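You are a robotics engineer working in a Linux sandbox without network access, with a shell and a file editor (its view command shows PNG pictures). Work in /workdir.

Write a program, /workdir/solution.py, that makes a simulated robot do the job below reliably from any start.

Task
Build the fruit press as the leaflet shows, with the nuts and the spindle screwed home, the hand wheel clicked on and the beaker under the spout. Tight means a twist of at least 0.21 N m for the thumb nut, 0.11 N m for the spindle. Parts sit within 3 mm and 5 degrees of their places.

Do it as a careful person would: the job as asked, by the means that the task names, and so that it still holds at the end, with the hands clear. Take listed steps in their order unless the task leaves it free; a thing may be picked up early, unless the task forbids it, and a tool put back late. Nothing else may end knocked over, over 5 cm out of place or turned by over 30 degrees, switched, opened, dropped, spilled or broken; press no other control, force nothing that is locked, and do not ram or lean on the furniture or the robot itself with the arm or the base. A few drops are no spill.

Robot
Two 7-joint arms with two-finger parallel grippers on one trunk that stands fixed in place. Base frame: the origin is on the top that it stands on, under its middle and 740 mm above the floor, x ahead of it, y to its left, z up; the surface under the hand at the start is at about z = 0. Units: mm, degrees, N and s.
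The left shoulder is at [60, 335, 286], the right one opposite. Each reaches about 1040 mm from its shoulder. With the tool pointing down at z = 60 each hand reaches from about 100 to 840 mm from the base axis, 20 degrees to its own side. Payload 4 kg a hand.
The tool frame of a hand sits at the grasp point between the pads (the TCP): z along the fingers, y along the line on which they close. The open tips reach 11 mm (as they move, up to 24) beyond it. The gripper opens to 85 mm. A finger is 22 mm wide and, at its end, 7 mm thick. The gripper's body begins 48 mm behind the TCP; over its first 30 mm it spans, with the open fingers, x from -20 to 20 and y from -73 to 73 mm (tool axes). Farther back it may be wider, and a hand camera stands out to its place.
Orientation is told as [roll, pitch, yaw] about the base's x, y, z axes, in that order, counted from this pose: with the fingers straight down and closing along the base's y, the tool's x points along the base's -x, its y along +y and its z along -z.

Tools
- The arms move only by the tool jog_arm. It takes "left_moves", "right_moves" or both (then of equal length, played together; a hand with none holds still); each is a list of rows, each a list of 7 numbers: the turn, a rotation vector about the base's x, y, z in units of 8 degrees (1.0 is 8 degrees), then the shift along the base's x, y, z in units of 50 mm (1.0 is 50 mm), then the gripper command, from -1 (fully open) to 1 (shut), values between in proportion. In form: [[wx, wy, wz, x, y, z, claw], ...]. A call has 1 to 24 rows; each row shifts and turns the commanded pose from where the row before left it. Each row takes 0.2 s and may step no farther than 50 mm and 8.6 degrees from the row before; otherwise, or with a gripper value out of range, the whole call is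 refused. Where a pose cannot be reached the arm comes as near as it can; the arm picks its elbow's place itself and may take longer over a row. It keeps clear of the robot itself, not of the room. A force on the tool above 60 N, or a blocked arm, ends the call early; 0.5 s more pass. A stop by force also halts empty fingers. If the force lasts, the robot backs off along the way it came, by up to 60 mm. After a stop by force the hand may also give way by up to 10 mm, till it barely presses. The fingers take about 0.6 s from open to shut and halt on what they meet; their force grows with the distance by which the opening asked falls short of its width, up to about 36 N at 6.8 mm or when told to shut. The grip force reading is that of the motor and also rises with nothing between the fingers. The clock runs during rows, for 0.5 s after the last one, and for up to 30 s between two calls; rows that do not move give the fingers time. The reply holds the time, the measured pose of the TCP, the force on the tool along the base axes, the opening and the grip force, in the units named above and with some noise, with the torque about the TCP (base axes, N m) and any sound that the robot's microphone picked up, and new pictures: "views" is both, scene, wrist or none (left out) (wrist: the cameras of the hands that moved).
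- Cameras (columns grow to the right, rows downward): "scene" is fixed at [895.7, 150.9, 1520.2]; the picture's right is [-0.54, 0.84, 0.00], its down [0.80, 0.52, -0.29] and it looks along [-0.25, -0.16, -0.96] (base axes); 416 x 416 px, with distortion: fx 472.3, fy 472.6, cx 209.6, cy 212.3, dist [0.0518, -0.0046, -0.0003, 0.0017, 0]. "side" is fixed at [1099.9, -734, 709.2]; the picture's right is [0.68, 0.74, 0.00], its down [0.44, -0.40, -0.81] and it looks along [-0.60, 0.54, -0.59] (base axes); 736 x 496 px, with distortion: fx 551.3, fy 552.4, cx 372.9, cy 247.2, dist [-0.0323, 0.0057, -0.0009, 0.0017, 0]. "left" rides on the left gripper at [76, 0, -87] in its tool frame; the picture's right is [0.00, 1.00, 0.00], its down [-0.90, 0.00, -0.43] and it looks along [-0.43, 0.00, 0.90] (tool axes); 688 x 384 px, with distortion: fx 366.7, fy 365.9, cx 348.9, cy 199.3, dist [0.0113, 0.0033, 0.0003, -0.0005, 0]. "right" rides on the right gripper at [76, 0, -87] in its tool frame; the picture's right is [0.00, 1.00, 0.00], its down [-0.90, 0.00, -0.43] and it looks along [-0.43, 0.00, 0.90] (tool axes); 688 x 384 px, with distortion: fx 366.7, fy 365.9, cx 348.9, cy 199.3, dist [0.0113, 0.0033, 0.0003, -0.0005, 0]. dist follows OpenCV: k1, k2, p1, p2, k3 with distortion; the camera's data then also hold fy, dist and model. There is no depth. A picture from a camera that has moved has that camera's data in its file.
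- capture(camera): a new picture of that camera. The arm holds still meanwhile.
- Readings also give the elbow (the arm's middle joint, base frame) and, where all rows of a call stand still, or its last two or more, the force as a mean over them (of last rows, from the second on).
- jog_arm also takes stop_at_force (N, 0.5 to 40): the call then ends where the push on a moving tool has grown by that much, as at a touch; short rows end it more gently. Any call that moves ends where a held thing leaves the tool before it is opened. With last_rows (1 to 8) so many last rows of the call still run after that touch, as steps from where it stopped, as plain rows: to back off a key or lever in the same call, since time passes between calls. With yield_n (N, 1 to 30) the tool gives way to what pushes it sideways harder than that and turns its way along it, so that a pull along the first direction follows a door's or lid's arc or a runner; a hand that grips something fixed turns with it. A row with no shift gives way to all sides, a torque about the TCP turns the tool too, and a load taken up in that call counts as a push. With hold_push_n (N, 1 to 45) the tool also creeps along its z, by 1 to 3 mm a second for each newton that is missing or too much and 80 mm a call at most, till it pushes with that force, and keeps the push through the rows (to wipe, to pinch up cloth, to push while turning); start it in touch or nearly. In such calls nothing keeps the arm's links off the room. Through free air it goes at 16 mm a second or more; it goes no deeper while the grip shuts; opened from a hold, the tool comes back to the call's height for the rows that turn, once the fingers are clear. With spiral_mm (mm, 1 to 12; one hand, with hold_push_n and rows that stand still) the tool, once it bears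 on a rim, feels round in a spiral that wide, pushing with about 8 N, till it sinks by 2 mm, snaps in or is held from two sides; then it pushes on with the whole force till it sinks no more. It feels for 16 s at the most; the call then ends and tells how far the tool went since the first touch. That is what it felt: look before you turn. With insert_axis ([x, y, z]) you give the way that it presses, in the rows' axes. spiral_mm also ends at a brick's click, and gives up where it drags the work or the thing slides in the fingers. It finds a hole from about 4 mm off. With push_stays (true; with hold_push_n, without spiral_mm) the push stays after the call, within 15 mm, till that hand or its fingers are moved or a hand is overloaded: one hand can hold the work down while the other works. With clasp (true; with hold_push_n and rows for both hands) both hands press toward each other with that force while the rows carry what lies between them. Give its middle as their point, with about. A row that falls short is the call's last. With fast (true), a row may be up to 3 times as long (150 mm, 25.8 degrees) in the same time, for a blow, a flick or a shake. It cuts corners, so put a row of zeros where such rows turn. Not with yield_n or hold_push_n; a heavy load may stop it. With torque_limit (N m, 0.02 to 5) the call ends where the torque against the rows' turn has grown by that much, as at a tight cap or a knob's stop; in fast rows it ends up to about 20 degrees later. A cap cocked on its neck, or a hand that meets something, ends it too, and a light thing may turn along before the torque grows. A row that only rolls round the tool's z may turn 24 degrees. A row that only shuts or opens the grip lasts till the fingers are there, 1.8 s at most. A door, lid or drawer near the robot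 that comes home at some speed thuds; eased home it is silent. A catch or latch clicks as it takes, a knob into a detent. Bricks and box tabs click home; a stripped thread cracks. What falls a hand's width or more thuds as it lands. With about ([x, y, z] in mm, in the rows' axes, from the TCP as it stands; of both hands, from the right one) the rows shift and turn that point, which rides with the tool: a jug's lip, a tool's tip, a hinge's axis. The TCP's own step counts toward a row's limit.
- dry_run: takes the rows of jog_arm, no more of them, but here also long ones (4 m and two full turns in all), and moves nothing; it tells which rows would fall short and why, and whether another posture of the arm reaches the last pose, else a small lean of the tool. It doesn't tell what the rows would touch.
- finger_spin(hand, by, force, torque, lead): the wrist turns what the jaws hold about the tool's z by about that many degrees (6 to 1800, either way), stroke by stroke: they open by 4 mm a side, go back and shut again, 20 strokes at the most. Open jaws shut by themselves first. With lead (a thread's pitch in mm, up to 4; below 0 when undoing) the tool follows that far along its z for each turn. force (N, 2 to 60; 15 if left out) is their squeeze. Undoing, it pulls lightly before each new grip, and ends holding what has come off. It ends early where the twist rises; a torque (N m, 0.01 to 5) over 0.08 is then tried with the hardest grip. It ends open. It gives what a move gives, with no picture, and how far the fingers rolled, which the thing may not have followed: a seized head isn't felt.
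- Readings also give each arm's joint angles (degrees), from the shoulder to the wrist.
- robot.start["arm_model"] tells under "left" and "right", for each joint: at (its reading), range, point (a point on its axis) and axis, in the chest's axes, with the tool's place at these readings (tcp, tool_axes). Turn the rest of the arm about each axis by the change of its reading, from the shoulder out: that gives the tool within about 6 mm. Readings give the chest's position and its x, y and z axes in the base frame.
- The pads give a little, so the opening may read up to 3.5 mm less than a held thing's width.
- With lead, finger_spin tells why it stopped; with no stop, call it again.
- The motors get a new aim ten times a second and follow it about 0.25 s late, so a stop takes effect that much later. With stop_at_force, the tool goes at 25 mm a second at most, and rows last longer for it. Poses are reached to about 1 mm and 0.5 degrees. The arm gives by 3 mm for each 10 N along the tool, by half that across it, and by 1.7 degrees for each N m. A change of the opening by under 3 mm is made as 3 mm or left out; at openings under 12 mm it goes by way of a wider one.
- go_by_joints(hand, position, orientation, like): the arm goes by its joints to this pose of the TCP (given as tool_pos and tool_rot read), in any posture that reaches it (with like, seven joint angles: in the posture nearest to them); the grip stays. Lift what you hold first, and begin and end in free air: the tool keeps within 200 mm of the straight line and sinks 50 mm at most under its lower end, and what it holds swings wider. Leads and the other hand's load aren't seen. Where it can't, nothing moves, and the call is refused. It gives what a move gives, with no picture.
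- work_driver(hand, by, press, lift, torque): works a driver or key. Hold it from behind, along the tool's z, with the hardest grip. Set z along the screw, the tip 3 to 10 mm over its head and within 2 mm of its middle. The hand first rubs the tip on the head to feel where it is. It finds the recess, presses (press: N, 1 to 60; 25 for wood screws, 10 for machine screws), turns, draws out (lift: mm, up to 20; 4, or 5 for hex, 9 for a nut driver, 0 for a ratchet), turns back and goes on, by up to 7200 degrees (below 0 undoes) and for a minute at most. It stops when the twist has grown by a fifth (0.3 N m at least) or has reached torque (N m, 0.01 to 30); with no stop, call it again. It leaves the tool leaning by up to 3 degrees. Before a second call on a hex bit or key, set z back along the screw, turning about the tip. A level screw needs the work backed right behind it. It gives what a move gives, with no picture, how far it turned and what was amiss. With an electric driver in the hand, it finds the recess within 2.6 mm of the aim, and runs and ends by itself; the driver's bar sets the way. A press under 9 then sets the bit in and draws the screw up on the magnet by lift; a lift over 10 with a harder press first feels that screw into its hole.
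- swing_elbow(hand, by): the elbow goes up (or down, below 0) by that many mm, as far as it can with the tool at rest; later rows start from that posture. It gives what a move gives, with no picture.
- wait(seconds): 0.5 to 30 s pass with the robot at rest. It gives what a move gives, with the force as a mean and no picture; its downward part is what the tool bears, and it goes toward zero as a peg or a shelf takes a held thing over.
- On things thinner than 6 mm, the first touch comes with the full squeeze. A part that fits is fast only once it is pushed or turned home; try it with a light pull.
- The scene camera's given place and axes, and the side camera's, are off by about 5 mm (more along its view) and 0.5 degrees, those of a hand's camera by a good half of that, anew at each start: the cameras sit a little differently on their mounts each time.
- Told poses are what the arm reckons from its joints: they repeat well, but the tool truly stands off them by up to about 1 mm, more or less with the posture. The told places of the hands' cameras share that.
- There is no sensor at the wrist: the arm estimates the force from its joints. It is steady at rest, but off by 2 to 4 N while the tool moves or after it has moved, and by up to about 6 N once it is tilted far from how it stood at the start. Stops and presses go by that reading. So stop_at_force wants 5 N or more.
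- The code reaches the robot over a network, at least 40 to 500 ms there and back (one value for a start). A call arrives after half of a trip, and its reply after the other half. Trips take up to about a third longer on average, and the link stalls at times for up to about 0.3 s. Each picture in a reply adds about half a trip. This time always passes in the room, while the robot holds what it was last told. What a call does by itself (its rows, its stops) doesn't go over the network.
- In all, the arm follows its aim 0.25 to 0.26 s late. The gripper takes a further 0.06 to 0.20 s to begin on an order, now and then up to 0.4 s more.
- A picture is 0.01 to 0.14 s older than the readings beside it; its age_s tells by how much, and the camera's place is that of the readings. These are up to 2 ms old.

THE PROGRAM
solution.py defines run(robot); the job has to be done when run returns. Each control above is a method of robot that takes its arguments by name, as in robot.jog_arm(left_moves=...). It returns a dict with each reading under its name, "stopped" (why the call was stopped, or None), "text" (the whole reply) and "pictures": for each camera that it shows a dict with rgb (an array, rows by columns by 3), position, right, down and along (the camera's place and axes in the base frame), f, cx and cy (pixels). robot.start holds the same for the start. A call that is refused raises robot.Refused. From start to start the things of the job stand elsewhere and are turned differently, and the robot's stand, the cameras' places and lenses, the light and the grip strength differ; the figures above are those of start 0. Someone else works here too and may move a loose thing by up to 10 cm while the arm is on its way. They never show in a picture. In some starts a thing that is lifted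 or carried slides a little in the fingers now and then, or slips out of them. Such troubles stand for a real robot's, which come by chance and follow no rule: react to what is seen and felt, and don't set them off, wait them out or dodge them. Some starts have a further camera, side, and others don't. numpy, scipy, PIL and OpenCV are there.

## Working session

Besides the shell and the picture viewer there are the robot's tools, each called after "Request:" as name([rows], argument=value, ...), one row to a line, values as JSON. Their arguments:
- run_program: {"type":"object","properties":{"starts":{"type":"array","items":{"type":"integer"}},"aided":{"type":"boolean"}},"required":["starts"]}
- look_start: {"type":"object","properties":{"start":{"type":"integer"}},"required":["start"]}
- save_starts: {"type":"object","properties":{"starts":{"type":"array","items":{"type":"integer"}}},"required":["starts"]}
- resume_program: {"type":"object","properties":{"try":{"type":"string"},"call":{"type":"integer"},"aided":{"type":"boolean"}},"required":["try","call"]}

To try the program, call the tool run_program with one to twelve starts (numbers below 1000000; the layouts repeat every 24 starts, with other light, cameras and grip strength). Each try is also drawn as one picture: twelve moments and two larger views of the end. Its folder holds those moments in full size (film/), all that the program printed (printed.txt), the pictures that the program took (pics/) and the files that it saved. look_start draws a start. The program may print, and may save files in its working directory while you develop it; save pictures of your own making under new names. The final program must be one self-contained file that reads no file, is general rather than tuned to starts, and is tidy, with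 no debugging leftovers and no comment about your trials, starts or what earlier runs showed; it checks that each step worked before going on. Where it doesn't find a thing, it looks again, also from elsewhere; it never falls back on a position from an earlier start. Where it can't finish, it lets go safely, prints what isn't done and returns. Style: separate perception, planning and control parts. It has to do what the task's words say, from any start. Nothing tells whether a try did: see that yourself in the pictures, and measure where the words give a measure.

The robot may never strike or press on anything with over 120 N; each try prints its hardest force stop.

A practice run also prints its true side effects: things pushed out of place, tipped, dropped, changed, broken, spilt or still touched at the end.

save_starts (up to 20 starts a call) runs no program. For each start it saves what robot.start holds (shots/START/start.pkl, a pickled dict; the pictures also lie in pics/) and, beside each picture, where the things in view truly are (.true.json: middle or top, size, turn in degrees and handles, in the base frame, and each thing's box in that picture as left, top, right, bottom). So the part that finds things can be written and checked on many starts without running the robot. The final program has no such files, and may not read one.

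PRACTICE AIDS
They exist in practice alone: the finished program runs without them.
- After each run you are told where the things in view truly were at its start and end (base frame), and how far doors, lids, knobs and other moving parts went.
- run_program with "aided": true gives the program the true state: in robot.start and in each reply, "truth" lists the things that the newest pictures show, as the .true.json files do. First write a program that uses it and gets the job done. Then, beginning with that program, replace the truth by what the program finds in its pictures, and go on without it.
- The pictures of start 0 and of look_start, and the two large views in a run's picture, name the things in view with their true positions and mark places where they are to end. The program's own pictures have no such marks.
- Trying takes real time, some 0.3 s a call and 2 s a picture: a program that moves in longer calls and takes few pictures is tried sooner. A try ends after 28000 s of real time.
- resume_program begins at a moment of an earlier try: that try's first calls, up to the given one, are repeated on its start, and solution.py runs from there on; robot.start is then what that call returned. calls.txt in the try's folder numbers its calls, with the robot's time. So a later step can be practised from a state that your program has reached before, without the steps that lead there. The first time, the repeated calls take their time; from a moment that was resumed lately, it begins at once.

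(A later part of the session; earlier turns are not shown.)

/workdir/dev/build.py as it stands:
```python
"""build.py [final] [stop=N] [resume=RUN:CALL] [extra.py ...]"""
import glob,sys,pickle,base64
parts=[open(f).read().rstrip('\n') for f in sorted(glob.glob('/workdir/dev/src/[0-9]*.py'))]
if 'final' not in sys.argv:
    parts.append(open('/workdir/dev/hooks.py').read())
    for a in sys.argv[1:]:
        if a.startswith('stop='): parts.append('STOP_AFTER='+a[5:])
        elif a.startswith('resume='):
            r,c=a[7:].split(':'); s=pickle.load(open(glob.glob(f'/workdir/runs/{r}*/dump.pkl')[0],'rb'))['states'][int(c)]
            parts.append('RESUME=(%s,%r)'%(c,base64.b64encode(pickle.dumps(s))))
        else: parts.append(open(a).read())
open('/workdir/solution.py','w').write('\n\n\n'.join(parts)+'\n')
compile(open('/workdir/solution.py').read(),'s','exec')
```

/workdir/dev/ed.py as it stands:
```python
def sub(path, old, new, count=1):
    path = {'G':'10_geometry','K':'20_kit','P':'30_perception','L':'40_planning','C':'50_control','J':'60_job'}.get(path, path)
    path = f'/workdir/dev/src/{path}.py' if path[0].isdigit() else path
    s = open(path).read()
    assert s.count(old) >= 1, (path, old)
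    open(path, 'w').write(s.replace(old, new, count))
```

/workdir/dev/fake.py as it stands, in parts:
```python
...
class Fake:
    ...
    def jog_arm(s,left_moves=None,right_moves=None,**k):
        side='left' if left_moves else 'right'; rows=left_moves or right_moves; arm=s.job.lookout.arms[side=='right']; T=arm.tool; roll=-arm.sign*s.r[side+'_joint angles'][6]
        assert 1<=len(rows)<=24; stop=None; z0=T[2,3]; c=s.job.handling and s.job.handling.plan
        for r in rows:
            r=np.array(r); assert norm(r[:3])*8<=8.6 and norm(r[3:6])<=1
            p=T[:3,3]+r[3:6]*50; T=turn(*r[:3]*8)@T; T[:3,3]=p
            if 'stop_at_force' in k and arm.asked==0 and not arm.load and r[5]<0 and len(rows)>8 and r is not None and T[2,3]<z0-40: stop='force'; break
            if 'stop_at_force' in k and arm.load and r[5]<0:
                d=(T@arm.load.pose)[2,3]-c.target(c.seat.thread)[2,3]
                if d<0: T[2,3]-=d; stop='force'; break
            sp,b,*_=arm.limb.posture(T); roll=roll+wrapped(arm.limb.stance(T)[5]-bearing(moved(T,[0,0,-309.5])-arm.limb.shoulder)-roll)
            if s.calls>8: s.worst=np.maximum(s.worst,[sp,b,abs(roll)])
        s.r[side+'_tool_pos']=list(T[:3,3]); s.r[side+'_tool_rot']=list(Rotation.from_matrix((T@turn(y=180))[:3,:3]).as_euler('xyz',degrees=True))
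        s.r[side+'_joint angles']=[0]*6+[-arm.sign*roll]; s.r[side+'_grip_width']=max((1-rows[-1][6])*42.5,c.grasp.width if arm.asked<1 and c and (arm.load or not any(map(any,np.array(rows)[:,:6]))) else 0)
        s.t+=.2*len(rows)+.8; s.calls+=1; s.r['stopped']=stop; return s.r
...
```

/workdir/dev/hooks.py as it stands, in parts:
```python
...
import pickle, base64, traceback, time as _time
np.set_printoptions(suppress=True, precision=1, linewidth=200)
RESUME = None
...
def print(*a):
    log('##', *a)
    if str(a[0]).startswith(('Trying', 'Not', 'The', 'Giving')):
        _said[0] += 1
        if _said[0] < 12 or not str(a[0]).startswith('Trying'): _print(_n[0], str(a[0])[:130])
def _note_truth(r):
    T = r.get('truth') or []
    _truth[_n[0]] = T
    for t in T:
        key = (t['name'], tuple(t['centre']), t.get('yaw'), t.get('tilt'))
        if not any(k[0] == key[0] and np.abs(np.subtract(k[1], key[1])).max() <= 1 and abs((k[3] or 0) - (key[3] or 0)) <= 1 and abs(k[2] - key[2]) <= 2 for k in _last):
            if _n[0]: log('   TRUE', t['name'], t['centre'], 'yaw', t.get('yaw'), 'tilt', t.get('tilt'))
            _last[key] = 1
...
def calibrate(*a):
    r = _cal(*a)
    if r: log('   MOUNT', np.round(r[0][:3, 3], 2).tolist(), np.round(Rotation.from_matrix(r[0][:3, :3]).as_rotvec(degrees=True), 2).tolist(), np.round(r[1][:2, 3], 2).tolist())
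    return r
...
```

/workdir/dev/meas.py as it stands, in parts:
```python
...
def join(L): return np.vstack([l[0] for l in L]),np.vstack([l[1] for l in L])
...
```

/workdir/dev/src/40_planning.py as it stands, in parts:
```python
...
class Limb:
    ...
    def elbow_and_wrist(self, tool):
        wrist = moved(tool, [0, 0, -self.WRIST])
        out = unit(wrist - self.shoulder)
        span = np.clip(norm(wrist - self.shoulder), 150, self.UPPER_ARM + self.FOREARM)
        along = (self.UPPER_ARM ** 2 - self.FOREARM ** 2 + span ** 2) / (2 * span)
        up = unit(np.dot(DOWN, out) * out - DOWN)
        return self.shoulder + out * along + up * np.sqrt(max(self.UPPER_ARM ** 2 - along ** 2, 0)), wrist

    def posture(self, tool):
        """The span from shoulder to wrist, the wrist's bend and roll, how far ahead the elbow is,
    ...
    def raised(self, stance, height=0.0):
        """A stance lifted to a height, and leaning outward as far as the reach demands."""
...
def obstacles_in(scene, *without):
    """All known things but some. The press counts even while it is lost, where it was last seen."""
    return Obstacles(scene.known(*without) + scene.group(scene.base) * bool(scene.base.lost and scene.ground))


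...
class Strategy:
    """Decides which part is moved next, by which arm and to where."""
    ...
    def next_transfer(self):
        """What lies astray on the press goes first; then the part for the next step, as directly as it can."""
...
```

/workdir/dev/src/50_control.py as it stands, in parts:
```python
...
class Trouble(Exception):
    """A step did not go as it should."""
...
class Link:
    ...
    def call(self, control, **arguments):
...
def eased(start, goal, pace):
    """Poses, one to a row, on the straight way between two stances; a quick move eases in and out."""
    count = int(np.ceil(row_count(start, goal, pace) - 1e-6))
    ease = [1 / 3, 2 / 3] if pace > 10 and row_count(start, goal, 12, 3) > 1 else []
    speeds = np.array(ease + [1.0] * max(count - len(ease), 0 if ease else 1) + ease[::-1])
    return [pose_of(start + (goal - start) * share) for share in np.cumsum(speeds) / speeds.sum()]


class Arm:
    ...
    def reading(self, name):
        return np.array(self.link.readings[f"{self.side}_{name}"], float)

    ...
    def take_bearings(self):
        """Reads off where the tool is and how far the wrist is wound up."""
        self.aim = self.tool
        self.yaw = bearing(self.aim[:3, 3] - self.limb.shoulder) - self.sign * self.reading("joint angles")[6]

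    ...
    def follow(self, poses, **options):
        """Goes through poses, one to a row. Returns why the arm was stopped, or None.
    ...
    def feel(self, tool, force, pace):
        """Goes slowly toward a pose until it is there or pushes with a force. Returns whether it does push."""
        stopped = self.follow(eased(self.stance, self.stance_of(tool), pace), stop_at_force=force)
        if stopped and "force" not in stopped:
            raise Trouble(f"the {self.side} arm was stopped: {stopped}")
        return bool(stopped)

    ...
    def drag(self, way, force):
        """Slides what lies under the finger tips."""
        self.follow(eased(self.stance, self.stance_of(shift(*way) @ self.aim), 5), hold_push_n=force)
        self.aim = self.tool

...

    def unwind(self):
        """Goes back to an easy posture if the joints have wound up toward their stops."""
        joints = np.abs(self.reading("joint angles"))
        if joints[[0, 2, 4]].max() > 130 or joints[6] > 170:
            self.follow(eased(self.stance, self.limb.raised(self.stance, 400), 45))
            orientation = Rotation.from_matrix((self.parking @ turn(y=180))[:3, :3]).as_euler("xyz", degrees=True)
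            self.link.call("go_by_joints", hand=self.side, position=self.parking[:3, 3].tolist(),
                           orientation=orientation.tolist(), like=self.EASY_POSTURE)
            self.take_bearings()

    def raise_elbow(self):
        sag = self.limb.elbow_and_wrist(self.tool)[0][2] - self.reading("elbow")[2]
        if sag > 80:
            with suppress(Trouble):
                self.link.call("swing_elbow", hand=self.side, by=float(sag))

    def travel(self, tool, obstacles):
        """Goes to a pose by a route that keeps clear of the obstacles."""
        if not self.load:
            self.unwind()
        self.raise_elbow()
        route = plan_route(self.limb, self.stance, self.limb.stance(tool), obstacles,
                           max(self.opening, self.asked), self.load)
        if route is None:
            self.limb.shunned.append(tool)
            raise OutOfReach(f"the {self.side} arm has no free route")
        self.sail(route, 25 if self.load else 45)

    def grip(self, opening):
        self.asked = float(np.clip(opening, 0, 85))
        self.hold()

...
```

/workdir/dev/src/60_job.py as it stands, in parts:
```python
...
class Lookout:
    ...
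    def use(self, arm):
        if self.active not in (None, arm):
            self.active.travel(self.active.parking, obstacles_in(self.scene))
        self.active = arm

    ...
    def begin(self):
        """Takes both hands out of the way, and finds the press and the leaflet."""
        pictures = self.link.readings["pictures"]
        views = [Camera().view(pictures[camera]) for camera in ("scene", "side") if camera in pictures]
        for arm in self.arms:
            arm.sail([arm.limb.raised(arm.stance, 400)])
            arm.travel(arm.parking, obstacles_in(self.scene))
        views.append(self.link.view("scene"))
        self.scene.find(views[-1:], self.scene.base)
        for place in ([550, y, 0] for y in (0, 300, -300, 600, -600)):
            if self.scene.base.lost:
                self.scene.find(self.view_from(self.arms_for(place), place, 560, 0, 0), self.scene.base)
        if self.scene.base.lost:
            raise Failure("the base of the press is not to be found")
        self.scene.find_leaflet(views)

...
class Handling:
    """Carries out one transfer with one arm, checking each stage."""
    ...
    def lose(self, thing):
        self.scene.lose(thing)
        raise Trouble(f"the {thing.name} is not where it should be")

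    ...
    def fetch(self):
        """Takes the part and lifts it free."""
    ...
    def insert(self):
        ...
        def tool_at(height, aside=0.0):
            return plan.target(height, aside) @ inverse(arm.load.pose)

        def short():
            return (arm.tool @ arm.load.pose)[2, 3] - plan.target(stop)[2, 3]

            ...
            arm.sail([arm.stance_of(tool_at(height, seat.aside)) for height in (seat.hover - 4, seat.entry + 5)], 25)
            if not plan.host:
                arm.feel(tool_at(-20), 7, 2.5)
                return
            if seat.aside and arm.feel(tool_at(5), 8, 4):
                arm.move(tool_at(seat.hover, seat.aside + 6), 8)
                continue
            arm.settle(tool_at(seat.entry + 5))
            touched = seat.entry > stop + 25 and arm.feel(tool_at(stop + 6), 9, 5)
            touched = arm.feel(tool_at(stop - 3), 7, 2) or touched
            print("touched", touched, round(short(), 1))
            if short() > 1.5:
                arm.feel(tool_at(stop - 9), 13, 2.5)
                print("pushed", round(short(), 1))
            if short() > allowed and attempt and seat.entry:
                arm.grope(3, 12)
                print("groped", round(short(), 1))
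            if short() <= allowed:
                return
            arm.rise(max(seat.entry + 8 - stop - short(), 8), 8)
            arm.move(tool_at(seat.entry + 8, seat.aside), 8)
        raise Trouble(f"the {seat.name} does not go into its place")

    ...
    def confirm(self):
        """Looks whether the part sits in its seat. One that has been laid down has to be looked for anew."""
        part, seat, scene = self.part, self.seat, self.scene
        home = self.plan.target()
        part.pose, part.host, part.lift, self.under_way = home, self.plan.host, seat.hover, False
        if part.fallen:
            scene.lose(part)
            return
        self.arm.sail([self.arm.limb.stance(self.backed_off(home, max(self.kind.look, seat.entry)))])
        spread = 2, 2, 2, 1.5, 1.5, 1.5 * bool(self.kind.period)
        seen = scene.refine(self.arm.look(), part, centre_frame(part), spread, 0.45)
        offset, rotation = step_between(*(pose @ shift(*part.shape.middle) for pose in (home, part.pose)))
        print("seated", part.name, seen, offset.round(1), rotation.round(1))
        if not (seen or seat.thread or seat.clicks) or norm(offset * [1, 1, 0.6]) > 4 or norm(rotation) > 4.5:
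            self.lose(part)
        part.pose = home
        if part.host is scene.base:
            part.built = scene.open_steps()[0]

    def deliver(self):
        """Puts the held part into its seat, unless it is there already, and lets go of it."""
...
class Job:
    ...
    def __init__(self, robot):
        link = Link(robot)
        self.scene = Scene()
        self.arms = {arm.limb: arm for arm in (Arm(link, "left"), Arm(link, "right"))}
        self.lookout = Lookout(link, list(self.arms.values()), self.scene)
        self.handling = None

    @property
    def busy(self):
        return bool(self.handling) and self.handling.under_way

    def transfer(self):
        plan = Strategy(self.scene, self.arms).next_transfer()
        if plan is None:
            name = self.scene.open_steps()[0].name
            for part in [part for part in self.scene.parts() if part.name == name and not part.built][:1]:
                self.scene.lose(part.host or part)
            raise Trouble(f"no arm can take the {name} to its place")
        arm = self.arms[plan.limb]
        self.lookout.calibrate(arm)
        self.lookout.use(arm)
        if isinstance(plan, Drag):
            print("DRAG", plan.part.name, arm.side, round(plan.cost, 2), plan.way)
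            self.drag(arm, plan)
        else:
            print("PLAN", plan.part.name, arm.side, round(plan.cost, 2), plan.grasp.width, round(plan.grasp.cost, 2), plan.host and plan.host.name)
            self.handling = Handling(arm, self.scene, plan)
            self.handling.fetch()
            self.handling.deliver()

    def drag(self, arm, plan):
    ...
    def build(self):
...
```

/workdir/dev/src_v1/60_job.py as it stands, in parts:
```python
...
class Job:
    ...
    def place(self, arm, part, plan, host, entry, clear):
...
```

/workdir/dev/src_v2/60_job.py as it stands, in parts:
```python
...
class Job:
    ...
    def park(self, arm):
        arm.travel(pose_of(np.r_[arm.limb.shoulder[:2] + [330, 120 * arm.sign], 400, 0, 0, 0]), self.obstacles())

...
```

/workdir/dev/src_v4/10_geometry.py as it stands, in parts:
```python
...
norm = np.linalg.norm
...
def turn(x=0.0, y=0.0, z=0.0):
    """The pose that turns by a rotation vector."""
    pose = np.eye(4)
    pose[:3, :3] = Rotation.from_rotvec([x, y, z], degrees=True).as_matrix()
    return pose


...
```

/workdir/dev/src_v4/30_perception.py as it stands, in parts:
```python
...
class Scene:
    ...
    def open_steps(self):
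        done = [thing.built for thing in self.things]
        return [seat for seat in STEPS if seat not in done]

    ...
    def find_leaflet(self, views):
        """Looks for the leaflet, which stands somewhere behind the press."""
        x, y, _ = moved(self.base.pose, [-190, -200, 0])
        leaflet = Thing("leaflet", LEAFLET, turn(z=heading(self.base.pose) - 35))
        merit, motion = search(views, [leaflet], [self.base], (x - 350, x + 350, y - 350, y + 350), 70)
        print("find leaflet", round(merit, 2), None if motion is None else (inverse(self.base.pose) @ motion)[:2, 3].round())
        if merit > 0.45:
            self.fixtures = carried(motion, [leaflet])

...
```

```bash
cd /workdir/dev; sed -n 1,520p src/30_perception.py
```

```text
# ======================================================================================
# Perception: things are found by their colours and then placed exactly by their edges.
# ======================================================================================

class View:
    """A picture, freed of distortion, and the pose of its camera (x right, y down, z along)."""

    def __init__(self, picture, mount=None, hand=None):
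        self.lens = np.array([[picture["f"], 0, picture["cx"]],
                              [0, picture.get("fy", picture["f"]), picture["cy"]], [0, 0, 1.0]])
        rgb = np.asarray(picture["rgb"], np.float32)
        size = rgb.shape[1], rgb.shape[0]
        distortion = np.array(picture.get("dist", np.zeros(5)), float)
        maps = cv2.initUndistortRectifyMap(self.lens, distortion, None, self.lens, size, cv2.CV_32FC1)
        self.rgb = cv2.remap(rgb, *maps, cv2.INTER_CUBIC, borderMode=cv2.BORDER_REPLICATE).clip(0, 255)
        axes = np.array([picture["right"], picture["down"], picture["along"]], float).T
        self.told = shift(*picture["position"])
        self.told[:3, :3] = Rotation.from_matrix(axes).as_matrix()
        self.pose = self.told if mount is None else self.told @ mount
        self.doubt = 2.0 if mount is None else 0.0      # about the camera's height
        self.hand = hand

    def project(self, points):
        local = moved(inverse(self.pose), points)
        return (local / np.maximum(local[:, 2:], 1.0) @ self.lens.T)[:, :2]

    def rays(self, pixels):
        local = np.c_[pixels, np.ones(len(pixels))] @ inverse(self.lens).T
        return unit(local) @ self.pose[:3, :3].T

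    def shows(self, points, border=3):
        pixels = self.project(points)
        ahead = (points - self.pose[:3, 3]) @ self.pose[:3, 2] > 20
        limit = np.array(self.rgb.shape[1::-1]) - 1 - border
        return ahead & (pixels >= border).all(1) & (pixels <= limit).all(1)

    def cast(self, things, pixels):
        """For each pixel: the distance to the first surface, its normal and its material."""
        origin, directions = self.pose[:3, 3], self.rays(pixels)
        depth = origin[2] / np.maximum(-directions[:, 2], 1e-3)
        normal = np.tile([0.0, 0.0, 1.0], (len(pixels), 1))
        material = np.full(len(pixels), "table", object)
        for thing in list(things) + ([self.hand] if self.hand else []):
            eye, local = moved(inverse(thing.pose), origin), directions @ thing.pose[:3, :3]
            for solid in thing.shape.solids:
                toward = solid.middle - eye
                near = np.flatnonzero(toward @ toward - (local @ toward) ** 2 < solid.radius ** 2)
                if len(near) and solid.material != "camera":
                    distance, facing = solid.cast(eye, local[near])
                    first = distance < depth[near]
                    hit = near[first]
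                    depth[hit], material[hit] = distance[first], solid.material
                    normal[hit] = facing[first] @ thing.pose[:3, :3].T
        return depth, normal, material


class Camera:
    """What has been learnt of a camera: how it sits on its mount, and how it tints its pictures."""

    TABLE_TINT = np.array([-0.09, 0.0, 0.02])       # red, green and blue over green, as logarithms

    def __init__(self):
        self.mount = None
        self.casts = []

    def view(self, picture, hand=None):
        """A picture with its colours set right, by the look of the table in it and in those before."""
        view = View(picture, self.mount, hand)
        table = np.mgrid[250:750:8, -600:700:8, 0:1].reshape(3, -1).T
        columns, rows = view.project(table[view.shows(table)]).round().astype(int).T
        colours = view.rgb[rows, columns]
        tints = np.log(colours[(colours.max(1) < 245) & (colours.sum(1) > 150)] + 6)
        if len(tints) > 600:
            bluest = tints[np.argsort(tints[:, 0] - tints[:, 2])[:len(tints) // 2]]
            self.casts.append(np.median(bluest - bluest[:, 1:2], axis=0) - self.TABLE_TINT)
        if self.casts:
            view.rgb *= np.exp(-np.median(self.casts, axis=0))
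        return view


# How red, warm, rich in colour, dark and unlike the bluish table each material looks.
LOOKS = {"table": (0, 0, 0, 0, 0), "hand": (0, 0, 0, 0, 0), "steel": (0, 0, 0, 0, 0.6),
         "black": (0, 0, 0, 0.4, 0.6), "red": (1, 0, 0, 0, 0.6), "enamel": (1, 0, 0, 0, 0.6),
         "pale": (0, 1, 0, 0, 0.6), "paper": (0, 1, 0, 0, 0.6),
         "wood": (0, 1, 1, 0, 0.6), "brass": (0, 1, 1, 0, 0.6)}


def looks_of(materials):
    return np.array([LOOKS[material] for material in materials], float).reshape(-1, 5)


def traits(rgb):
    """The looks of some colours."""
    red, green, blue = np.moveaxis(rgb + 6, -1, 0)
    rosy, sunny = (red - green) / (red + green), (green - blue) / (green + blue)
    redness = ramp(rosy - 0.45 * sunny, 0.06, 0.22)
    warmth, richness = ramp(rosy + sunny, -0.03, 0.12), ramp(sunny, 0.12, 0.45)
    return np.stack([redness, warmth * (1 - redness), richness * (1 - redness),
                     -np.log(red + green + blue), ramp(rosy, -0.09, 0.07)], -1)


def sample(image, pixels):
    pixels = pixels.astype(np.float32)
    return cv2.remap(image, pixels[..., 0], pixels[..., 1], cv2.INTER_LINEAR,
                     borderMode=cv2.BORDER_REPLICATE)


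class Outline:
    """The edges of some things that a view should show, and the picture's edges across them."""

    STEP = 0.5

    def __init__(self, view, things, others, reach):
        self.view = view
        self._choose(things, list(things) + list(others))
        self.offsets = np.arange(-reach, reach + 0.1, self.STEP)
        self.peaks = self.fine = np.zeros((0, len(self.offsets)))
        if len(self.points):
            self._measure(reach)

    def _choose(self, things, scene):
        view = self.view
        points = np.vstack([moved(t.pose, t.shape.edges[0]) for t in things])
        spans = np.vstack([t.shape.edges[1] @ t.pose[:3, :3].T * t.shape.edges[2][:, None] for t in things])
        inside = view.shows(points)
        points, spans = points[inside], spans[inside]
        pixels = view.project(points)
        run = view.project(points + spans) - pixels
        across = unit(run) @ [[0, 1], [-1, 0]]
        (depth_a, normal_a, side_a), (depth_b, normal_b, side_b) = (
            view.cast(scene, pixels + offset * across) for offset in (-0.03, 0.03))
        visible = np.abs(np.minimum(depth_a, depth_b) - norm(points - view.pose[:3, 3], axis=1)) < 1.5
        sharp = (np.abs(depth_a - depth_b) > 4) | ((normal_a * normal_b).sum(1) < 0.8)
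        keep = np.flatnonzero(visible & ((side_a != side_b) | sharp & (side_a != "enamel")))
        for offset in (-3, 3):
            keep = keep[view.cast(scene, pixels[keep] + offset * across[keep])[2] != "hand"]
        self.points, self.pixels, self.across = points[keep], pixels[keep], across[keep]
        self.contrast = looks_of(side_b[keep]) - looks_of(side_a[keep])
        self.weights = np.minimum(norm(run[keep], axis=1) / 3, 1.5)
        self.weights *= np.where(self.contrast.any(1), 1.0, 0.5)
        self.contrast[self.contrast[:, 1] == 0, 2] = 0      # in the shade, pale wood looks rich too

    def _measure(self, reach):
        offsets = np.arange(-reach - 2, reach + 2.1, self.STEP)
        line = self.pixels[:, None] + offsets[:, None] * self.across[:, None]
        along = (self.across @ [[0, 1], [-1, 0]])[:, None]
        colours = np.mean([sample(self.view.rgb, line + side * along) for side in (-1, 0, 1)], axis=0)
        slope = norm(colours[:, 5:-1] - colours[:, 1:-5], axis=2)
        before, here, after = slope[:, :-2], slope[:, 1:-1], slope[:, 2:]
        change = traits(colours[:, 8:]) - traits(colours[:, :-8])
        size = (self.contrast ** 2).sum(1)[:, None]
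        agreement = np.einsum("nsk,nk->ns", change, self.contrast) / np.maximum(size, 1)
        agreement = np.where(size > 0, np.interp(agreement, [-0.1, 0.0, 0.3], [0.0, 0.25, 1.0]), 1.0)
        glare = ramp(np.maximum(colours[:, 8:, 1], colours[:, :-8, 1]), 235, 250)
        agreement = np.maximum(agreement, 0.8 * glare)
        self.peaks = np.where((here >= before) & (here > after), ramp(here, 7, 35) * agreement, 0.0)
        bend = np.minimum(before - 2 * here + after, -1e-6)
        self.fine = self.offsets + self.STEP * np.clip((before - after) / (2 * bend), -0.5, 0.5)

    def rates(self, frame):
        """Pixels across each edge for each mm and degree that the things move in a frame."""
        camera = self.view.pose
        local = moved(inverse(camera), self.points)
        flat = self.across * np.diag(self.view.lens)[:2] / local[:, 2:]
        pull = np.c_[flat, -(flat * local[:, :2]).sum(1) / local[:, 2]] @ camera[:3, :3].T
        twist = np.radians(np.cross(self.points - frame[:3, 3], pull))
        return np.c_[pull @ frame[:3, :3], twist @ frame[:3, :3]]

    def backing(self, blur):
        """How well the picture backs each edge at each offset."""
        backing = self.peaks.copy()
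        for lag in range(1, int(2.5 * blur / self.STEP) + 1):
            faded = self.peaks * np.exp(-0.5 * (lag * self.STEP / blur) ** 2)
            backing[:, lag:] = np.maximum(backing[:, lag:], faded[:, :-lag])
            backing[:, :-lag] = np.maximum(backing[:, :-lag], faded[:, lag:])
        backing[:, [0, -1]] = 0
        return backing

    def score(self, backing, shifts):
        """The backing of all edges together, under each column of shifts."""
        columns = np.clip((shifts - self.offsets[0]) / self.STEP + 0.5, 0, len(self.offsets) - 1)
        return self.weights @ np.take_along_axis(backing, columns.astype(int), axis=1)

    def matches(self, shifts, blur):
        """Where the picture's edge lies across each edge, and how far that is to be trusted."""
        backing = self.peaks * np.exp(-0.5 * ((self.fine - shifts[:, None]) / blur) ** 2)
        best = np.arange(len(backing)), backing.argmax(1)
        return self.fine[best], backing[best] * self.weights


@dataclass
class Fit:
    motion: np.ndarray      # takes the expected poses to the found ones
    support: float          # the share of the expected edges that the pictures show
    extent: float           # how much edge was to be seen

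    @property
    def weight(self):
        """How much more edge speaks for the fit than against it."""
        return (self.support - 0.4) * self.extent


def fit(views, things, others, frame, spread):
    """Moves things together, about a frame and within a spread of its six freedoms, onto their edges."""
    spread = np.array(spread, float)
    chance = np.random.default_rng(0)
    found = np.zeros(6)
    for scale in (1.0, 0.35, 0.0, 0.0):
        motion = frame @ nudge(found) @ inverse(frame)
        placed = carried(motion, things)
        sway = scale * (spread[:3].max() + np.radians(spread[3:].max()) * things[0].shape.radius)
        outlines = []
        for view in views:
            pixels_per_mm = view.lens[0, 0] / norm(placed[0].middle - view.pose[:3, 3])
            outlines.append(Outline(view, placed, others, int(min(4 + 2.5 * sway * pixels_per_mm, 40))))
        extent = sum(outline.weights.sum() for outline in outlines)
        if extent < 3:
            return Fit(np.eye(4), 0.0, extent)
        rates = [outline.rates(motion @ frame) * spread for outline in outlines]
        prior = found / np.maximum(spread, 1e-9)
        step = np.zeros(6)
        for width, blur in [(1.0, 1.6), (0.4, 1.1), (0.15, 0.8)] if scale else []:
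            backings = [outline.backing(blur) for outline in outlines]
            scans = [np.outer(np.linspace(-2.5, 2.5, 101), freedom) for freedom in np.eye(6)[spread > 0]]
            for batch in [chance.normal(size=(1200, 6)) * width * 1.2] + scans:
                trials = step + scale * np.vstack([np.zeros(6), batch])
                merit = sum(outline.score(backing, rate @ trials.T)
                            for outline, backing, rate in zip(outlines, backings, rates)) / extent
                step = trials[np.argmax(merit - 0.005 * ((prior + trials) ** 2).sum(1))]
        for blur in (1.2, 1.0, 0.8, 0.8):
            normal, pull, backed = np.eye(6), -prior, 0.0
            for outline, rate in zip(outlines, rates):
                offsets, trust = outline.matches(rate @ step, blur)
                normal = normal + rate.T @ (rate * trust[:, None])
                pull = pull + rate.T @ (offsets * trust)
                backed += trust.sum()
            step = np.linalg.solve(normal, pull)
        found = found + step * spread
    return Fit(frame @ nudge(found) @ inverse(frame), backed / extent, extent)


def colour_of(material):
    """The trait that tells a material from the table, or None."""
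    return next((trait for trait in (0, 1, 3) if LOOKS[material][trait]), None)


class Evidence:
    """What a view shows outside the known things: traits of colour, and edges by their direction."""

    DIRECTIONS = 8

    def __init__(self, view, known):
        self.view = view
        height, width = view.rgb.shape[:2]
        grid = np.stack(np.meshgrid(np.arange(2, width, 4), np.arange(2, height, 4)), -1)
        free = (view.cast(known, grid.reshape(-1, 2))[2] == "table").reshape(grid.shape[:2])
        free = cv2.resize(cv2.erode(free.astype(np.uint8), np.ones((2, 2))), (width, height))
        smooth = cv2.GaussianBlur(view.rgb, (0, 0), 0.8)
        seen = traits(smooth)
        dark = seen[..., 3] - np.percentile(seen[..., 3], 30)
        seen[..., 3] = ramp(dark, 0.15, 0.9) * (1 - seen[..., [0, 2]].max(2))
        self.layers = [seen[..., trait] * free for trait in range(4)]
        right, down = (cv2.Sobel(smooth, -1, *order) / 8 for order in ((1, 0), (0, 1)))
        for angle in np.arange(self.DIRECTIONS) * np.pi / self.DIRECTIONS:
            x, y = unit(view.pose[:2, :2].T @ [np.cos(angle), np.sin(angle)]).astype(np.float32)
            slope = norm(x * right + y * down, axis=2) - norm(y * right - x * down, axis=2)
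            self.layers.append(cv2.dilate(ramp(slope, 4, 20), np.ones((2, 2))) * free)

    def plan(self, layer, height, origin, cell, size):
        """A layer as a map of the level plane at some height."""
        plane = np.array([[cell, 0, origin[0]], [0, cell, origin[1]], [0, 0, height], [0, 0, 1]])
        camera = self.view.lens @ inverse(self.view.pose)[:3]
        return cv2.warpPerspective(self.layers[layer].astype(np.float32), camera @ plane, size,
                                   flags=cv2.INTER_LINEAR | cv2.WARP_INVERSE_MAP)


def colour_probes(things, chance):
    """The trait of the things' main colour, points on them that have it, and points beside them."""
    trait = colour_of(things[0].shape.solids[0].material)
    skin = np.vstack([thing.skin for thing in things])
    cover = [moved(thing.pose, solid.skin(4.0)) for thing in things for solid in thing.shape.solids
             if colour_of(solid.material) != trait]
    if cover and trait is not None:
        cover = np.vstack(cover)
        gap, nearest = cKDTree(cover[:, :2]).query(skin[:, :2])
        skin = skin[(gap > 3) | (cover[nearest, 2] < skin[:, 2] - 5)]
    angles = chance.uniform(0, 2 * np.pi, len(skin))
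    beside = skin + 9 * np.c_[np.cos(angles), np.sin(angles), np.zeros(len(skin))]
    beside = beside[cKDTree(skin[:, :2]).query(beside[:, :2])[0] > 5]
    return trait, chance.choice(skin, 80), chance.choice(beside, 40)


def edge_probes(things, chance):
    """Points on the edges that the things show from above, and the bearings across them."""
    above = View({"rgb": np.zeros((400, 400, 3)), "position": [*things[0].middle[:2], 3000], "f": 3000,
                  "cx": 200, "cy": 200, "right": [1, 0, 0], "down": [0, -1, 0], "along": [0, 0, -1]})
    outline = Outline(above, things, [], 1)
    chosen = chance.choice(len(outline.points), 100, p=outline.weights / outline.weights.sum())
    return outline.points[chosen], -bearing(outline.across[chosen].T)


def sweep(evidence, things, area, period, count):
    """The likeliest motions that shift and turn some things together within an area (x0, x1, y0, y1)."""
    cell = 2.5
    chance = np.random.default_rng(0)
    middle = things[0].middle[:2]
    trait, inside, beside = colour_probes(things, chance)
    edges, bearings = edge_probes(things, chance)
    points = np.vstack([inside, beside, edges]) - [*middle, 0]
    share = 0.0 if trait is None else 0.4
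    weights = np.r_[np.full(len(inside), share / len(inside)), np.full(len(beside), -0.8 * share / len(beside)),
                    np.full(len(edges), (1 - share) / len(edges))].astype(np.float32)
    heights = np.round(points[:, 2] / 3) * 3
    radius = norm(points[:, :2], axis=1).max()
    pad = int(radius / cell) + 2
    columns, rows = int((area[1] - area[0]) / cell), int((area[3] - area[2]) / cell)

    @lru_cache(maxsize=None)
    def plan(layer, height):
        origin = area[0] - pad * cell, area[2] - pad * cell
        return evidence.plan(layer, height, origin, cell, (columns + 2 * pad, rows + 2 * pad))

    best, best_angle = np.zeros((rows, columns), np.float32), np.zeros((rows, columns))
    for angle in np.arange(0, period, np.degrees(6 / radius)) if period else [0]:
        total = np.zeros_like(best)
        corners = np.round(spun(points[:, :2], angle) / cell).astype(int) + pad
        directions = np.round((bearings + angle) / 180 * evidence.DIRECTIONS) % evidence.DIRECTIONS
        layers = np.r_[np.full(len(inside) + len(beside), trait or 0), 4 + directions].astype(int)
        for (column, row), layer, height, weight in zip(corners, layers, heights, weights):
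            total += weight * plan(layer, height)[row:row + rows, column:column + columns]
        best_angle[total > best] = angle
        best = np.maximum(best, total)
    places = []
    while len(places) < count and best.max() > 0.15:
        row, column = np.unravel_index(best.argmax(), best.shape)
        place = shift(area[0] + column * cell, area[2] + row * cell) @ turn(z=best_angle[row, column])
        places.append((float(best[row, column]), place @ shift(*-middle)))
        cv2.circle(best, (int(column), int(row)), int(max(15, radius / 4) / cell), 0, -1)
    return places


def centre_frame(thing):
    return shift(*thing.middle) @ turn(z=heading(thing.pose))


def slide_fit(view, things, others, sway, period):
    """Fits things that stand on the table, within a few times `sway` of where they are thought to be."""
    spin = min(np.degrees(2 * sway / things[0].shape.radius), 9) if period else 0
    found = fit([view], things, others, centre_frame(things[0]), (sway, sway, view.doubt, 0, 0, spin))
    found.motion[2, 3] = 0
    return found


def search(views, things, known, area, period):
    """The best match of things that stand together somewhere in an area: its merit and the motion there."""
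    best = 0.0, None
    for view in views:
        for score, motion in sweep(Evidence(view, known), things, area, period, 3):
            if score < best[0] - 0.3:
                break
            found = slide_fit(view, carried(motion, things), known, 4, period)
            merit = (score + found.support) / 2
            if merit > best[0]:
                best = merit, found.motion @ motion
    return best


TINTS = 48, 48, 24


def tint_of(colours):
    """The cell of each colour in a table of hues and brightnesses."""
    red, green, blue = np.moveaxis(colours + 8, -1, 0)
    shares = (ramp((red - green) / (red + green), -0.2, 0.6), ramp((green - blue) / (green + blue), -0.25, 0.8),
              ramp(np.log(red + green + blue), 3.5, 6.7))
    return np.ravel_multi_index([(share * (size - 1)).round().astype(int) for share, size in zip(shares, TINTS)], TINTS)


def colours_of(view, thing, others):
    """The colours in which a view shows a thing."""
    points = thing.skin[view.shows(thing.skin)]
    pixels = view.project(points)
    depth, normal, _ = view.cast([thing] + others, pixels)
    seen = (np.abs(depth - norm(points - view.pose[:3, 3], axis=1)) < 1) & ((normal * view.rays(pixels)).sum(1) < -0.3)
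    return view.rgb[pixels[seen, 1].round().astype(int), pixels[seen, 0].round().astype(int)]


def palette_of(colours):
    """How common each tint is on a thing of some colours, in any shade and gloss."""
    chance = np.random.default_rng(0)
    colours = chance.choice(colours, 30000)
    shade, gloss = np.exp(chance.normal(-0.15, 0.35, (len(colours), 1))), chance.exponential(11, (len(colours), 1))
    counts = np.bincount(tint_of(np.minimum(colours * shade + gloss, 255)), minlength=np.prod(TINTS))
    return gaussian_filter(counts.reshape(TINTS) / len(colours), (0.8, 0.8, 1.3), mode="nearest").ravel() + 2e-6


class Clues:
    """How much each pixel of a view, at half its size, looks like a stray part and unlike what should be there."""

    def __init__(self, view, palette, known):
        self.view = view
        self.colours = cv2.GaussianBlur(view.rgb, (0, 0), 0.7)[::2, ::2]
        size = self.colours.shape[:2]
        depth, _, material = view.cast(known, 2 * np.indices(size).reshape(2, -1).T[:, ::-1])
        self.depth, material = depth.reshape(size), material.reshape(size)
        self.table = self._table_top(material == "table")
        material[(material == "table") & ~self.table] = "floor"
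        tints, self.odds = tint_of(self.colours), np.zeros(size)
        for name in set(material.ravel()):
            here = material == name
            self.odds[here] = np.log(palette[tints[here]] / palette_of(self.colours[here])[tints[here]])
        self.odds = np.clip(self.odds / 1.5, -1.2, 1)

    def _table_top(self, free):
        """The table is the one large, light and convex thing."""
        light = self.colours[..., 2]
        top = cv2.erode((free & (light > 0.55 * np.percentile(light[free], 85))).astype(np.uint8), np.ones((5, 5)))
        _, labels, stats, _ = cv2.connectedComponentsWithStats(top)
        large = (top > 0) & (stats[labels, cv2.CC_STAT_AREA] > 0.1 * top.sum())
        outline = np.argwhere(large | ~free & (self.depth > 200))[:, ::-1]
        return cv2.dilate(cv2.fillConvexPoly(0 * top, cv2.convexHull(outline), 1), np.ones((5, 5))) > 0

    def at(self, points, layer):
        """A layer's values where the view shows some points, and whether it does show them."""
        local = moved(inverse(self.view.pose), points)
        pixels = (local / np.maximum(local[..., 2:], 1.0) @ self.view.lens[1::-1].T / 2 + 0.5).astype(int)
        index = np.ravel_multi_index(np.moveaxis(pixels, -1, 0), layer.shape, mode="clip")
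        shown = ((pixels > 0) & (pixels < layer.shape)).all(-1)
        shown &= norm(local, axis=-1) < self.depth.ravel()[index] + 4
        return layer.ravel()[index] * shown, shown


def scattered(merits, places, crowd):
    """The indices of some places, best first, with at most a crowd of them from any one patch of the table."""
    patches, order = Counter(), []
    for index in np.argsort(-merits)[:20000]:
        patch = tuple(places[index, :2] // 70)
        patches[patch] += 1
        if patches[patch] <= crowd:
            order.append(index)
    return order


class Volume:
    """The space round a place in which a stray part is sought."""

    CELL, SIZE = 4.0, (150, 150, 72)

    def __init__(self, clues, known, place):
        self.clues = clues
        self.origin = np.r_[place[:2] - self.CELL * np.array(self.SIZE[:2]) / 2, -8]
        self.cells = self.origin + self.CELL * np.indices(self.SIZE).reshape(3, -1).T
        feet = self.cells[::self.SIZE[2]] * [1, 1, 0]
        votes = sum(2 * on_top.astype(int) - shown for on_top, shown in (clue.at(feet, clue.table) for clue in clues))
        self.room = self.cells[:, 2] + 100 * np.repeat(votes < 0, self.SIZE[2])
        for thing in known:
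            corners = moved(thing.pose, thing.shape.corners)
            near = ((self.cells > corners.min(0) - 12) & (self.cells < corners.max(0) + 12)).all(1)
            self.room[near] = np.minimum(self.room[near], thing.distance(self.cells[near]))
        self.likeness = np.mean([clue.at(self.cells, clue.odds)[0] for clue in clues], axis=0)

    def index(self, points):
        cells = ((points - self.origin) / self.CELL).round().astype(int)
        return np.ravel_multi_index(np.moveaxis(cells, -1, 0), self.SIZE, mode="clip")

    def unrest(self, points):
        """How badly each set of points sinks into what is known, or floats above it."""
        room = self.room[self.index(points)]
        return 0.3 * np.maximum(-room - 1.5, 0).mean(-1) + 0.02 * np.maximum(room.min(-1) - 3, 0)

    def merit(self, points, normals):
        """How well each set of surface points covers the pixels that look like the part."""
        merit = -self.unrest(points)
        for clue in self.clues:
            facing = np.einsum("nki,ni->nk", normals, unit(clue.view.pose[:3, 3] - points[:, 0]))
            merit += 4 * (np.maximum(facing, 0) * clue.at(points, clue.odds)[0]).mean(1) / len(self.clues)
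        return merit

    def poses(self, shape, count, rest=None):
        """The likeliest poses of a shape, lying anyhow or in one way on the table, each with its merit."""
        chance = np.random.default_rng(0)
        skin = chance.choice(shape.skin, 150)
        normals, skin = shape.normals(skin), skin - shape.middle
        free = rest is None
        tries, kept, rounds = (100000, 300, 250) if free else (10000, 40, 80)

        def turned(rotations, vectors):
            return vectors @ rotations.as_matrix().transpose(0, 2, 1)

        def merit(rotations, places):
            return self.merit(turned(rotations, skin) + places[:, None], turned(rotations, normals))

        def spins(angles):
            return Rotation.from_rotvec(angles * [0, 0, 1])

        weights = np.maximum(self.likeness - 0.1, 1e-3) ** 2 * (self.room > 0) * (self.room < 40)
        rotations = (Rotation.random(tries, chance) if free else
                     spins(chance.uniform(0, 2 * np.pi, (tries, 1))) * Rotation.from_matrix(rest[:3, :3]))
        places = (chance.choice(self.cells, tries, p=weights / weights.sum())
                  - rotations.apply(chance.choice(skin, tries)))
        if not free:
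            places[:, 2] = moved(rest, shape.middle)[2]
        points = turned(rotations, skin[:30]) + places[:, None]
        best = scattered(self.likeness[self.index(points)].mean(1) - self.unrest(points), places, kept // 4)[:kept]
        rotations, places = rotations[best], places[best]
        merits, levers = merit(rotations, places), (shape.size.sum() - shape.size) / 2.5
        for stride in np.geomspace(6, 0.7, rounds):
            twists, shifts = chance.normal(size=(2, *places.shape)) * stride
            trial = (rotations * Rotation.from_rotvec(twists / levers) if free else spins(twists / shape.radius) * rotations,
                     places + shifts * [0.5, 0.5, 0.5 * free])
            gained = merit(*trial)
            better = gained > merits
            merits[better], places[better] = gained[better], trial[1][better]
            rotations = Rotation.from_quat(np.where(better[:, None], trial[0].as_quat(), rotations.as_quat()))
        poses = []
        for index in scattered(merits, places, kept // 8):
            pose = shift(*places[index]) @ turn(*rotations[index].as_rotvec(degrees=True)) @ shift(*-shape.middle)
            if len(poses) < count and all(shape.unlike(pose, other) > 3.5 for _, other in poses):
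                poses.append((merits[index], pose))
        return poses
```

```bash
cd /workdir/dev; cp -r src src_v5; cat > e8.py <<'E'
from ed import sub
sub('C','''    def unwind(self):
        """Goes back to an easy posture if the joints have wound up toward their stops."""
        joints = np.abs(self.reading("joint angles"))
        if joints[[0, 2, 4]].max() > 130 or joints[6] > 170:
            self.follow(eased(self.stance, self.limb.raised(self.stance, 400), 45))
            orientation = Rotation.from_matrix((self.parking @ turn(y=180))[:3, :3]).as_euler("xyz", degrees=True)
            self.link.call("go_by_joints", hand=self.side, position=self.parking[:3, 3].tolist(),
                           orientation=orientation.tolist(), like=self.EASY_POSTURE)
            self.take_bearings()

    def raise_elbow(self):
        sag = self.limb.elbow_and_wrist(self.tool)[0][2] - self.reading("elbow")[2]
        if sag > 80:
            with suppress(Trouble):
                self.link.call("swing_elbow", hand=self.side, by=float(sag))
''','''    @property
    def wound_up(self):
        joints = np.abs(self.reading("joint angles"))
        return joints[[0, 2, 4]].max() > 130 or joints[6] > 170

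    @property
    def elbow_swing(self):
        """How far the elbow is from its highest place."""
        return self.reading("elbow") - self.limb.elbow_and_wrist(self.tool)[0]

    def unwind(self):
        """Goes aside by the joints, into an easy posture."""
        self.follow(eased(self.stance, self.limb.raised(self.stance, self.parking[2, 3] + 20), 45))
        orientation = Rotation.from_matrix((self.parking @ turn(y=180))[:3, :3]).as_euler("xyz", degrees=True)
        self.link.call("go_by_joints", hand=self.side, position=self.parking[:3, 3].tolist(),
                       orientation=orientation.tolist(), like=self.EASY_POSTURE)
        self.take_bearings()

    def raise_elbow(self):
        if self.elbow_swing[2] < -80:
            with suppress(Trouble):
                self.link.call("swing_elbow", hand=self.side, by=-float(self.elbow_swing[2]))
''')
sub('C','''        if not self.load:
            self.unwind()
''','''        if self.wound_up and not self.load:
            self.unwind()
''')
sub('C','''    def grip(self, opening):''','''    def park(self, obstacles):
        """Takes the hand and the elbow out of the other arm's way."""
        self.travel(self.parking, obstacles)
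        if norm(self.elbow_swing) > 50:
            self.unwind()

    def grip(self, opening):''')
sub('J','self.active.travel(self.active.parking, obstacles_in(self.scene))','self.active.park(obstacles_in(self.scene))')
sub('J','arm.travel(arm.parking, obstacles_in(self.scene))','arm.park(obstacles_in(self.scene))')
sub('J','''    def transfer(self):
        plan = Strategy(self.scene, self.arms).next_transfer()
        if plan is None:
            name = self.scene.open_steps()[0].name
            for part in [part for part in self.scene.parts() if part.name == name and not part.built][:1]:
                self.scene.lose(part.host or part)
            raise Trouble(f"no arm can take the {name} to its place")
        arm = self.arms[plan.limb]
        self.lookout.calibrate(arm)
        self.lookout.use(arm)
        if isinstance(plan, Drag):
            print("DRAG", plan.part.name, arm.side, round(plan.cost, 2), plan.way)
            self.drag(arm, plan)
        else:
            print("PLAN", plan.part.name, arm.side, round(plan.cost, 2), plan.grasp.width, round(plan.grasp.cost, 2), plan.host and plan.host.name)
            self.handling = Handling(arm, self.scene, plan)
            self.handling.fetch()
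            self.handling.deliver()
''','''    def next_plan(self):
        """An arm that keeps falling short leaves the next transfer to the other, if that one can do it."""
        able = tuple(limb for limb in self.arms if self.shortfalls[limb] < 3)
        for limbs in dict.fromkeys([able, tuple(self.arms)]):
            plan = limbs and Strategy(self.scene, limbs).next_transfer()
            if plan:
                return plan
        name = self.scene.open_steps()[0].name
        for part in [part for part in self.scene.parts() if part.name == name and not part.built][:1]:
            self.scene.lose(part.host or part)
        raise Trouble(f"no arm can take the {name} to its place")

    def transfer(self):
        plan = self.next_plan()
        arm = self.arms[plan.limb]
        self.lookout.calibrate(arm)
        self.lookout.use(arm)
        try:
            if isinstance(plan, Drag):
                debug("DRAG", plan.part.name, arm.side, round(plan.cost, 2), plan.way)
                self.drag(arm, plan)
            else:
                debug("PLAN", plan.part.name, arm.side, round(plan.cost, 2), plan.grasp.width, round(plan.grasp.cost, 2), plan.host and plan.host.name)
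                self.handling = Handling(arm, self.scene, plan)
                self.handling.fetch()
                self.handling.deliver()
        except OutOfReach:
            self.shortfalls[plan.limb] += 1
            raise
        self.shortfalls.clear()
''')
sub('J','''        self.handling = None

    @property
    def busy''','''        self.handling = None
        self.shortfalls = Counter()     # of each arm, since the last transfer that went well

    @property
    def busy''')
sub('J','''            touched = seat.entry > stop + 25 and arm.feel(tool_at(stop + 6), 9, 5)
            touched = arm.feel(tool_at(stop - 3), 7, 2) or touched
            print("touched", touched, round(short(), 1))
''','''            if seat.entry > stop + 25:
                arm.feel(tool_at(stop + 6), 9, 5)
            arm.feel(tool_at(stop - 3), 7, 2)
            debug("touched", round(short(), 1))
''')
for k,w in (('J','"grip"'),('J','"pushed"'),('J','"groped"'),('J','"seated"'),('P','"find",'),('P','"find leaflet"'),('P','"hunt"')):
    sub(k,'print('+w,'debug('+w)
sub('/workdir/dev/build.py',"if 'final' not in sys.argv:","if 'final' in sys.argv: parts=['\\n'.join(l for l in p.split('\\n') if not l.lstrip().startswith('debug(')) for p in parts]\nelse:")
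sub('/workdir/dev/hooks.py',"def _note_truth","debug = print\ndef _note_truth")
sub('/workdir/dev/lib.py',"np.set_printoptions","def debug(*a): print(*a)\nnp.set_printoptions")
E
python3 e8.py; grep -n "print(\|debug(" src/*; export OMP_NUM_THREADS=1; sed -i "s/s.r\[side+'_joint angles'\]=\[0\]\*6+\[-arm.sign\*roll\];/s.r[side+'_joint angles']=[0]*6+[-arm.sign*roll]; s.r[side+'_elbow']=list(arm.limb.elbow_and_wrist(T)[0]);/" fake.py; python3 fake.py 0 1 5
```

```text
src/30_perception.py:694:        debug("find", thing.name, round(merit, 2), None if motion is None else motion[:2, 3].round())
src/30_perception.py:709:        debug("find leaflet", round(merit, 2), None if motion is None else (inverse(self.base.pose) @ motion)[:2, 3].round())
src/30_perception.py:729:        debug("hunt", part.name, round(merit), part.at(pose).middle.round(), round(part.at(pose).tilt))
src/60_job.py:191:        debug("grip", part.name, arm.opening)
src/60_job.py:253:            debug("touched", round(short(), 1))
src/60_job.py:256:                debug("pushed", round(short(), 1))
src/60_job.py:259:                debug("groped", round(short(), 1))
src/60_job.py:316:        debug("seated", part.name, seen, offset.round(1), rotation.round(1))
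src/60_job.py:382:                debug("DRAG", plan.part.name, arm.side, round(plan.cost, 2), plan.way)
src/60_job.py:385:                debug("PLAN", plan.part.name, arm.side, round(plan.cost, 2), plan.grasp.width, round(plan.grasp.cost, 2), plan.host and plan.host.name)
src/60_job.py:436:                print(f"Trying again, as {trouble}.")
src/60_job.py:449:                print(f"Trying again, as {trouble}.")
src/60_job.py:455:            print(f"Giving up, as {reason}.")
src/60_job.py:458:        print("Not fitted: " + ", ".join(undone) + "." if undone else "The press is built.")
0 cal5:base stRe10 stRe0 stR0 stR0 stR0 stR0 stR6 stR6 cal5:base blL6 brR6 plR0 beR0 nuR0 nuR0 spL0 whR0 beR17 | calls 245 t 623 [718. 107. 130.] cpu 59
1 UNWIND cal5:base stLe30 stLe20 stL16 stL16 stL12 stL12 stL6 stL0 blL6 brL6 plL0 beL0 nuL0 nuL0 spL0 whL0 beL17 | calls 233 t 581 [719. 108. 129.] cpu 50
5 UNWIND cal5:base stLe20 stLe10 stLe10 stL12 stL6 stL6 stL0 stL0 blL6 brL6 plL0 beL8 nuL0 nuL0 spL0 whL0 beL17 | calls 233 t 576 [721. 108. 128.] cpu 41
```

```bash
cd /workdir/dev; python3 build.py resume=018_start96:324; sed -n 322,327p /workdir/runs/018_start96/calls.txt | cut -c1-150
```

```text
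322 1487.3 s jog_arm
323 1489.7 s jog_arm
324 1490.8 s jog_arm
325 1496.6 s jog_arm
326 1501.7 s jog_arm
327 1503.8 s jog_arm
```

Request:
resume_program(try="018_start96", call=324)

```text
start 96: the program ran to its end; ended at 1606 s after 41 calls; force stops 0; side effects: none; picture: runs/019_start96/film.png
truly, at the start (base frame, mm): fruit press base middle [402.0, -80.0, 123.0], turned 133.0 degrees; stave middle [778.0, -250.0, 57.0], turned -40.0 degrees; stave middle [739.0, -216.0, 57.0], turned -40.0 degrees; stave middle [699.0, -183.0, 57.0], turned -40.0 degrees; stave middle [660.0, -149.0, 57.0], turned -40.0 degrees; stave middle [742.0, -293.0, 57.0], turned -40.0 degrees; stave middle [703.0, -259.0, 57.0], turned -40.0 degrees; stave middle [663.0, -225.0, 57.0], turned -40.0 degrees; stave middle [623.0, -192.0, 57.0], turned -40.0 degrees; black hoop middle [226.0, 31.0, 8.0], turned 137.0 degrees; brass hoop middle [510.0, -269.0, 8.0], turned 140.0 degrees; plunger middle [577.0, -403.0, 51.0], turned 159.0 degrees; cross beam middle [270.0, 264.0, 10.0], turned 137.0 degrees; juice beaker middle [462.0, 70.0, 24.0], turned 139.0 degrees; thumb nut middle [384.0, 133.0, 12.0], turned 119.0 degrees; thumb nut middle [305.0, 128.0, 12.0], turned 123.0 degrees
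truly, at the end (base frame, mm): fruit press base middle [403.0, -80.0, 123.0], turned 133.0 degrees; stave middle [416.0, -137.0, 127.0], turned -137.0 degrees; stave middle [346.0, -63.0, 127.0], turned 43.0 degrees; stave middle [345.0, -135.0, 127.0], turned 133.0 degrees; stave middle [432.0, -102.0, 127.0], turned -91.0 degrees; stave middle [418.0, -66.0, 127.0], turned -46.0 degrees; stave middle [383.0, -50.0, 127.0], turned -2.0 degrees; stave middle [330.0, -99.0, 127.0], turned 88.0 degrees; stave middle [380.0, -151.0, 127.0], turned 178.0 degrees; black hoop middle [381.0, -101.0, 118.0], turned 134.0 degrees; brass hoop middle [382.0, -100.0, 162.0], turned -46.0 degrees; plunger middle [382.0, -100.0, 141.0], turned -157.0 degrees; cross beam middle [382.0, -101.0, 225.0], turned -46.0 degrees; juice beaker middle [458.0, -28.0, 36.0], turned 138.0 degrees; thumb nut middle [451.0, -174.0, 247.0], turned 60.0 degrees; thumb nut middle [311.0, -26.0, 247.0], turned 79.0 degrees
365 The press is built.
built 17 calls 365 real 226 cpu 19
```

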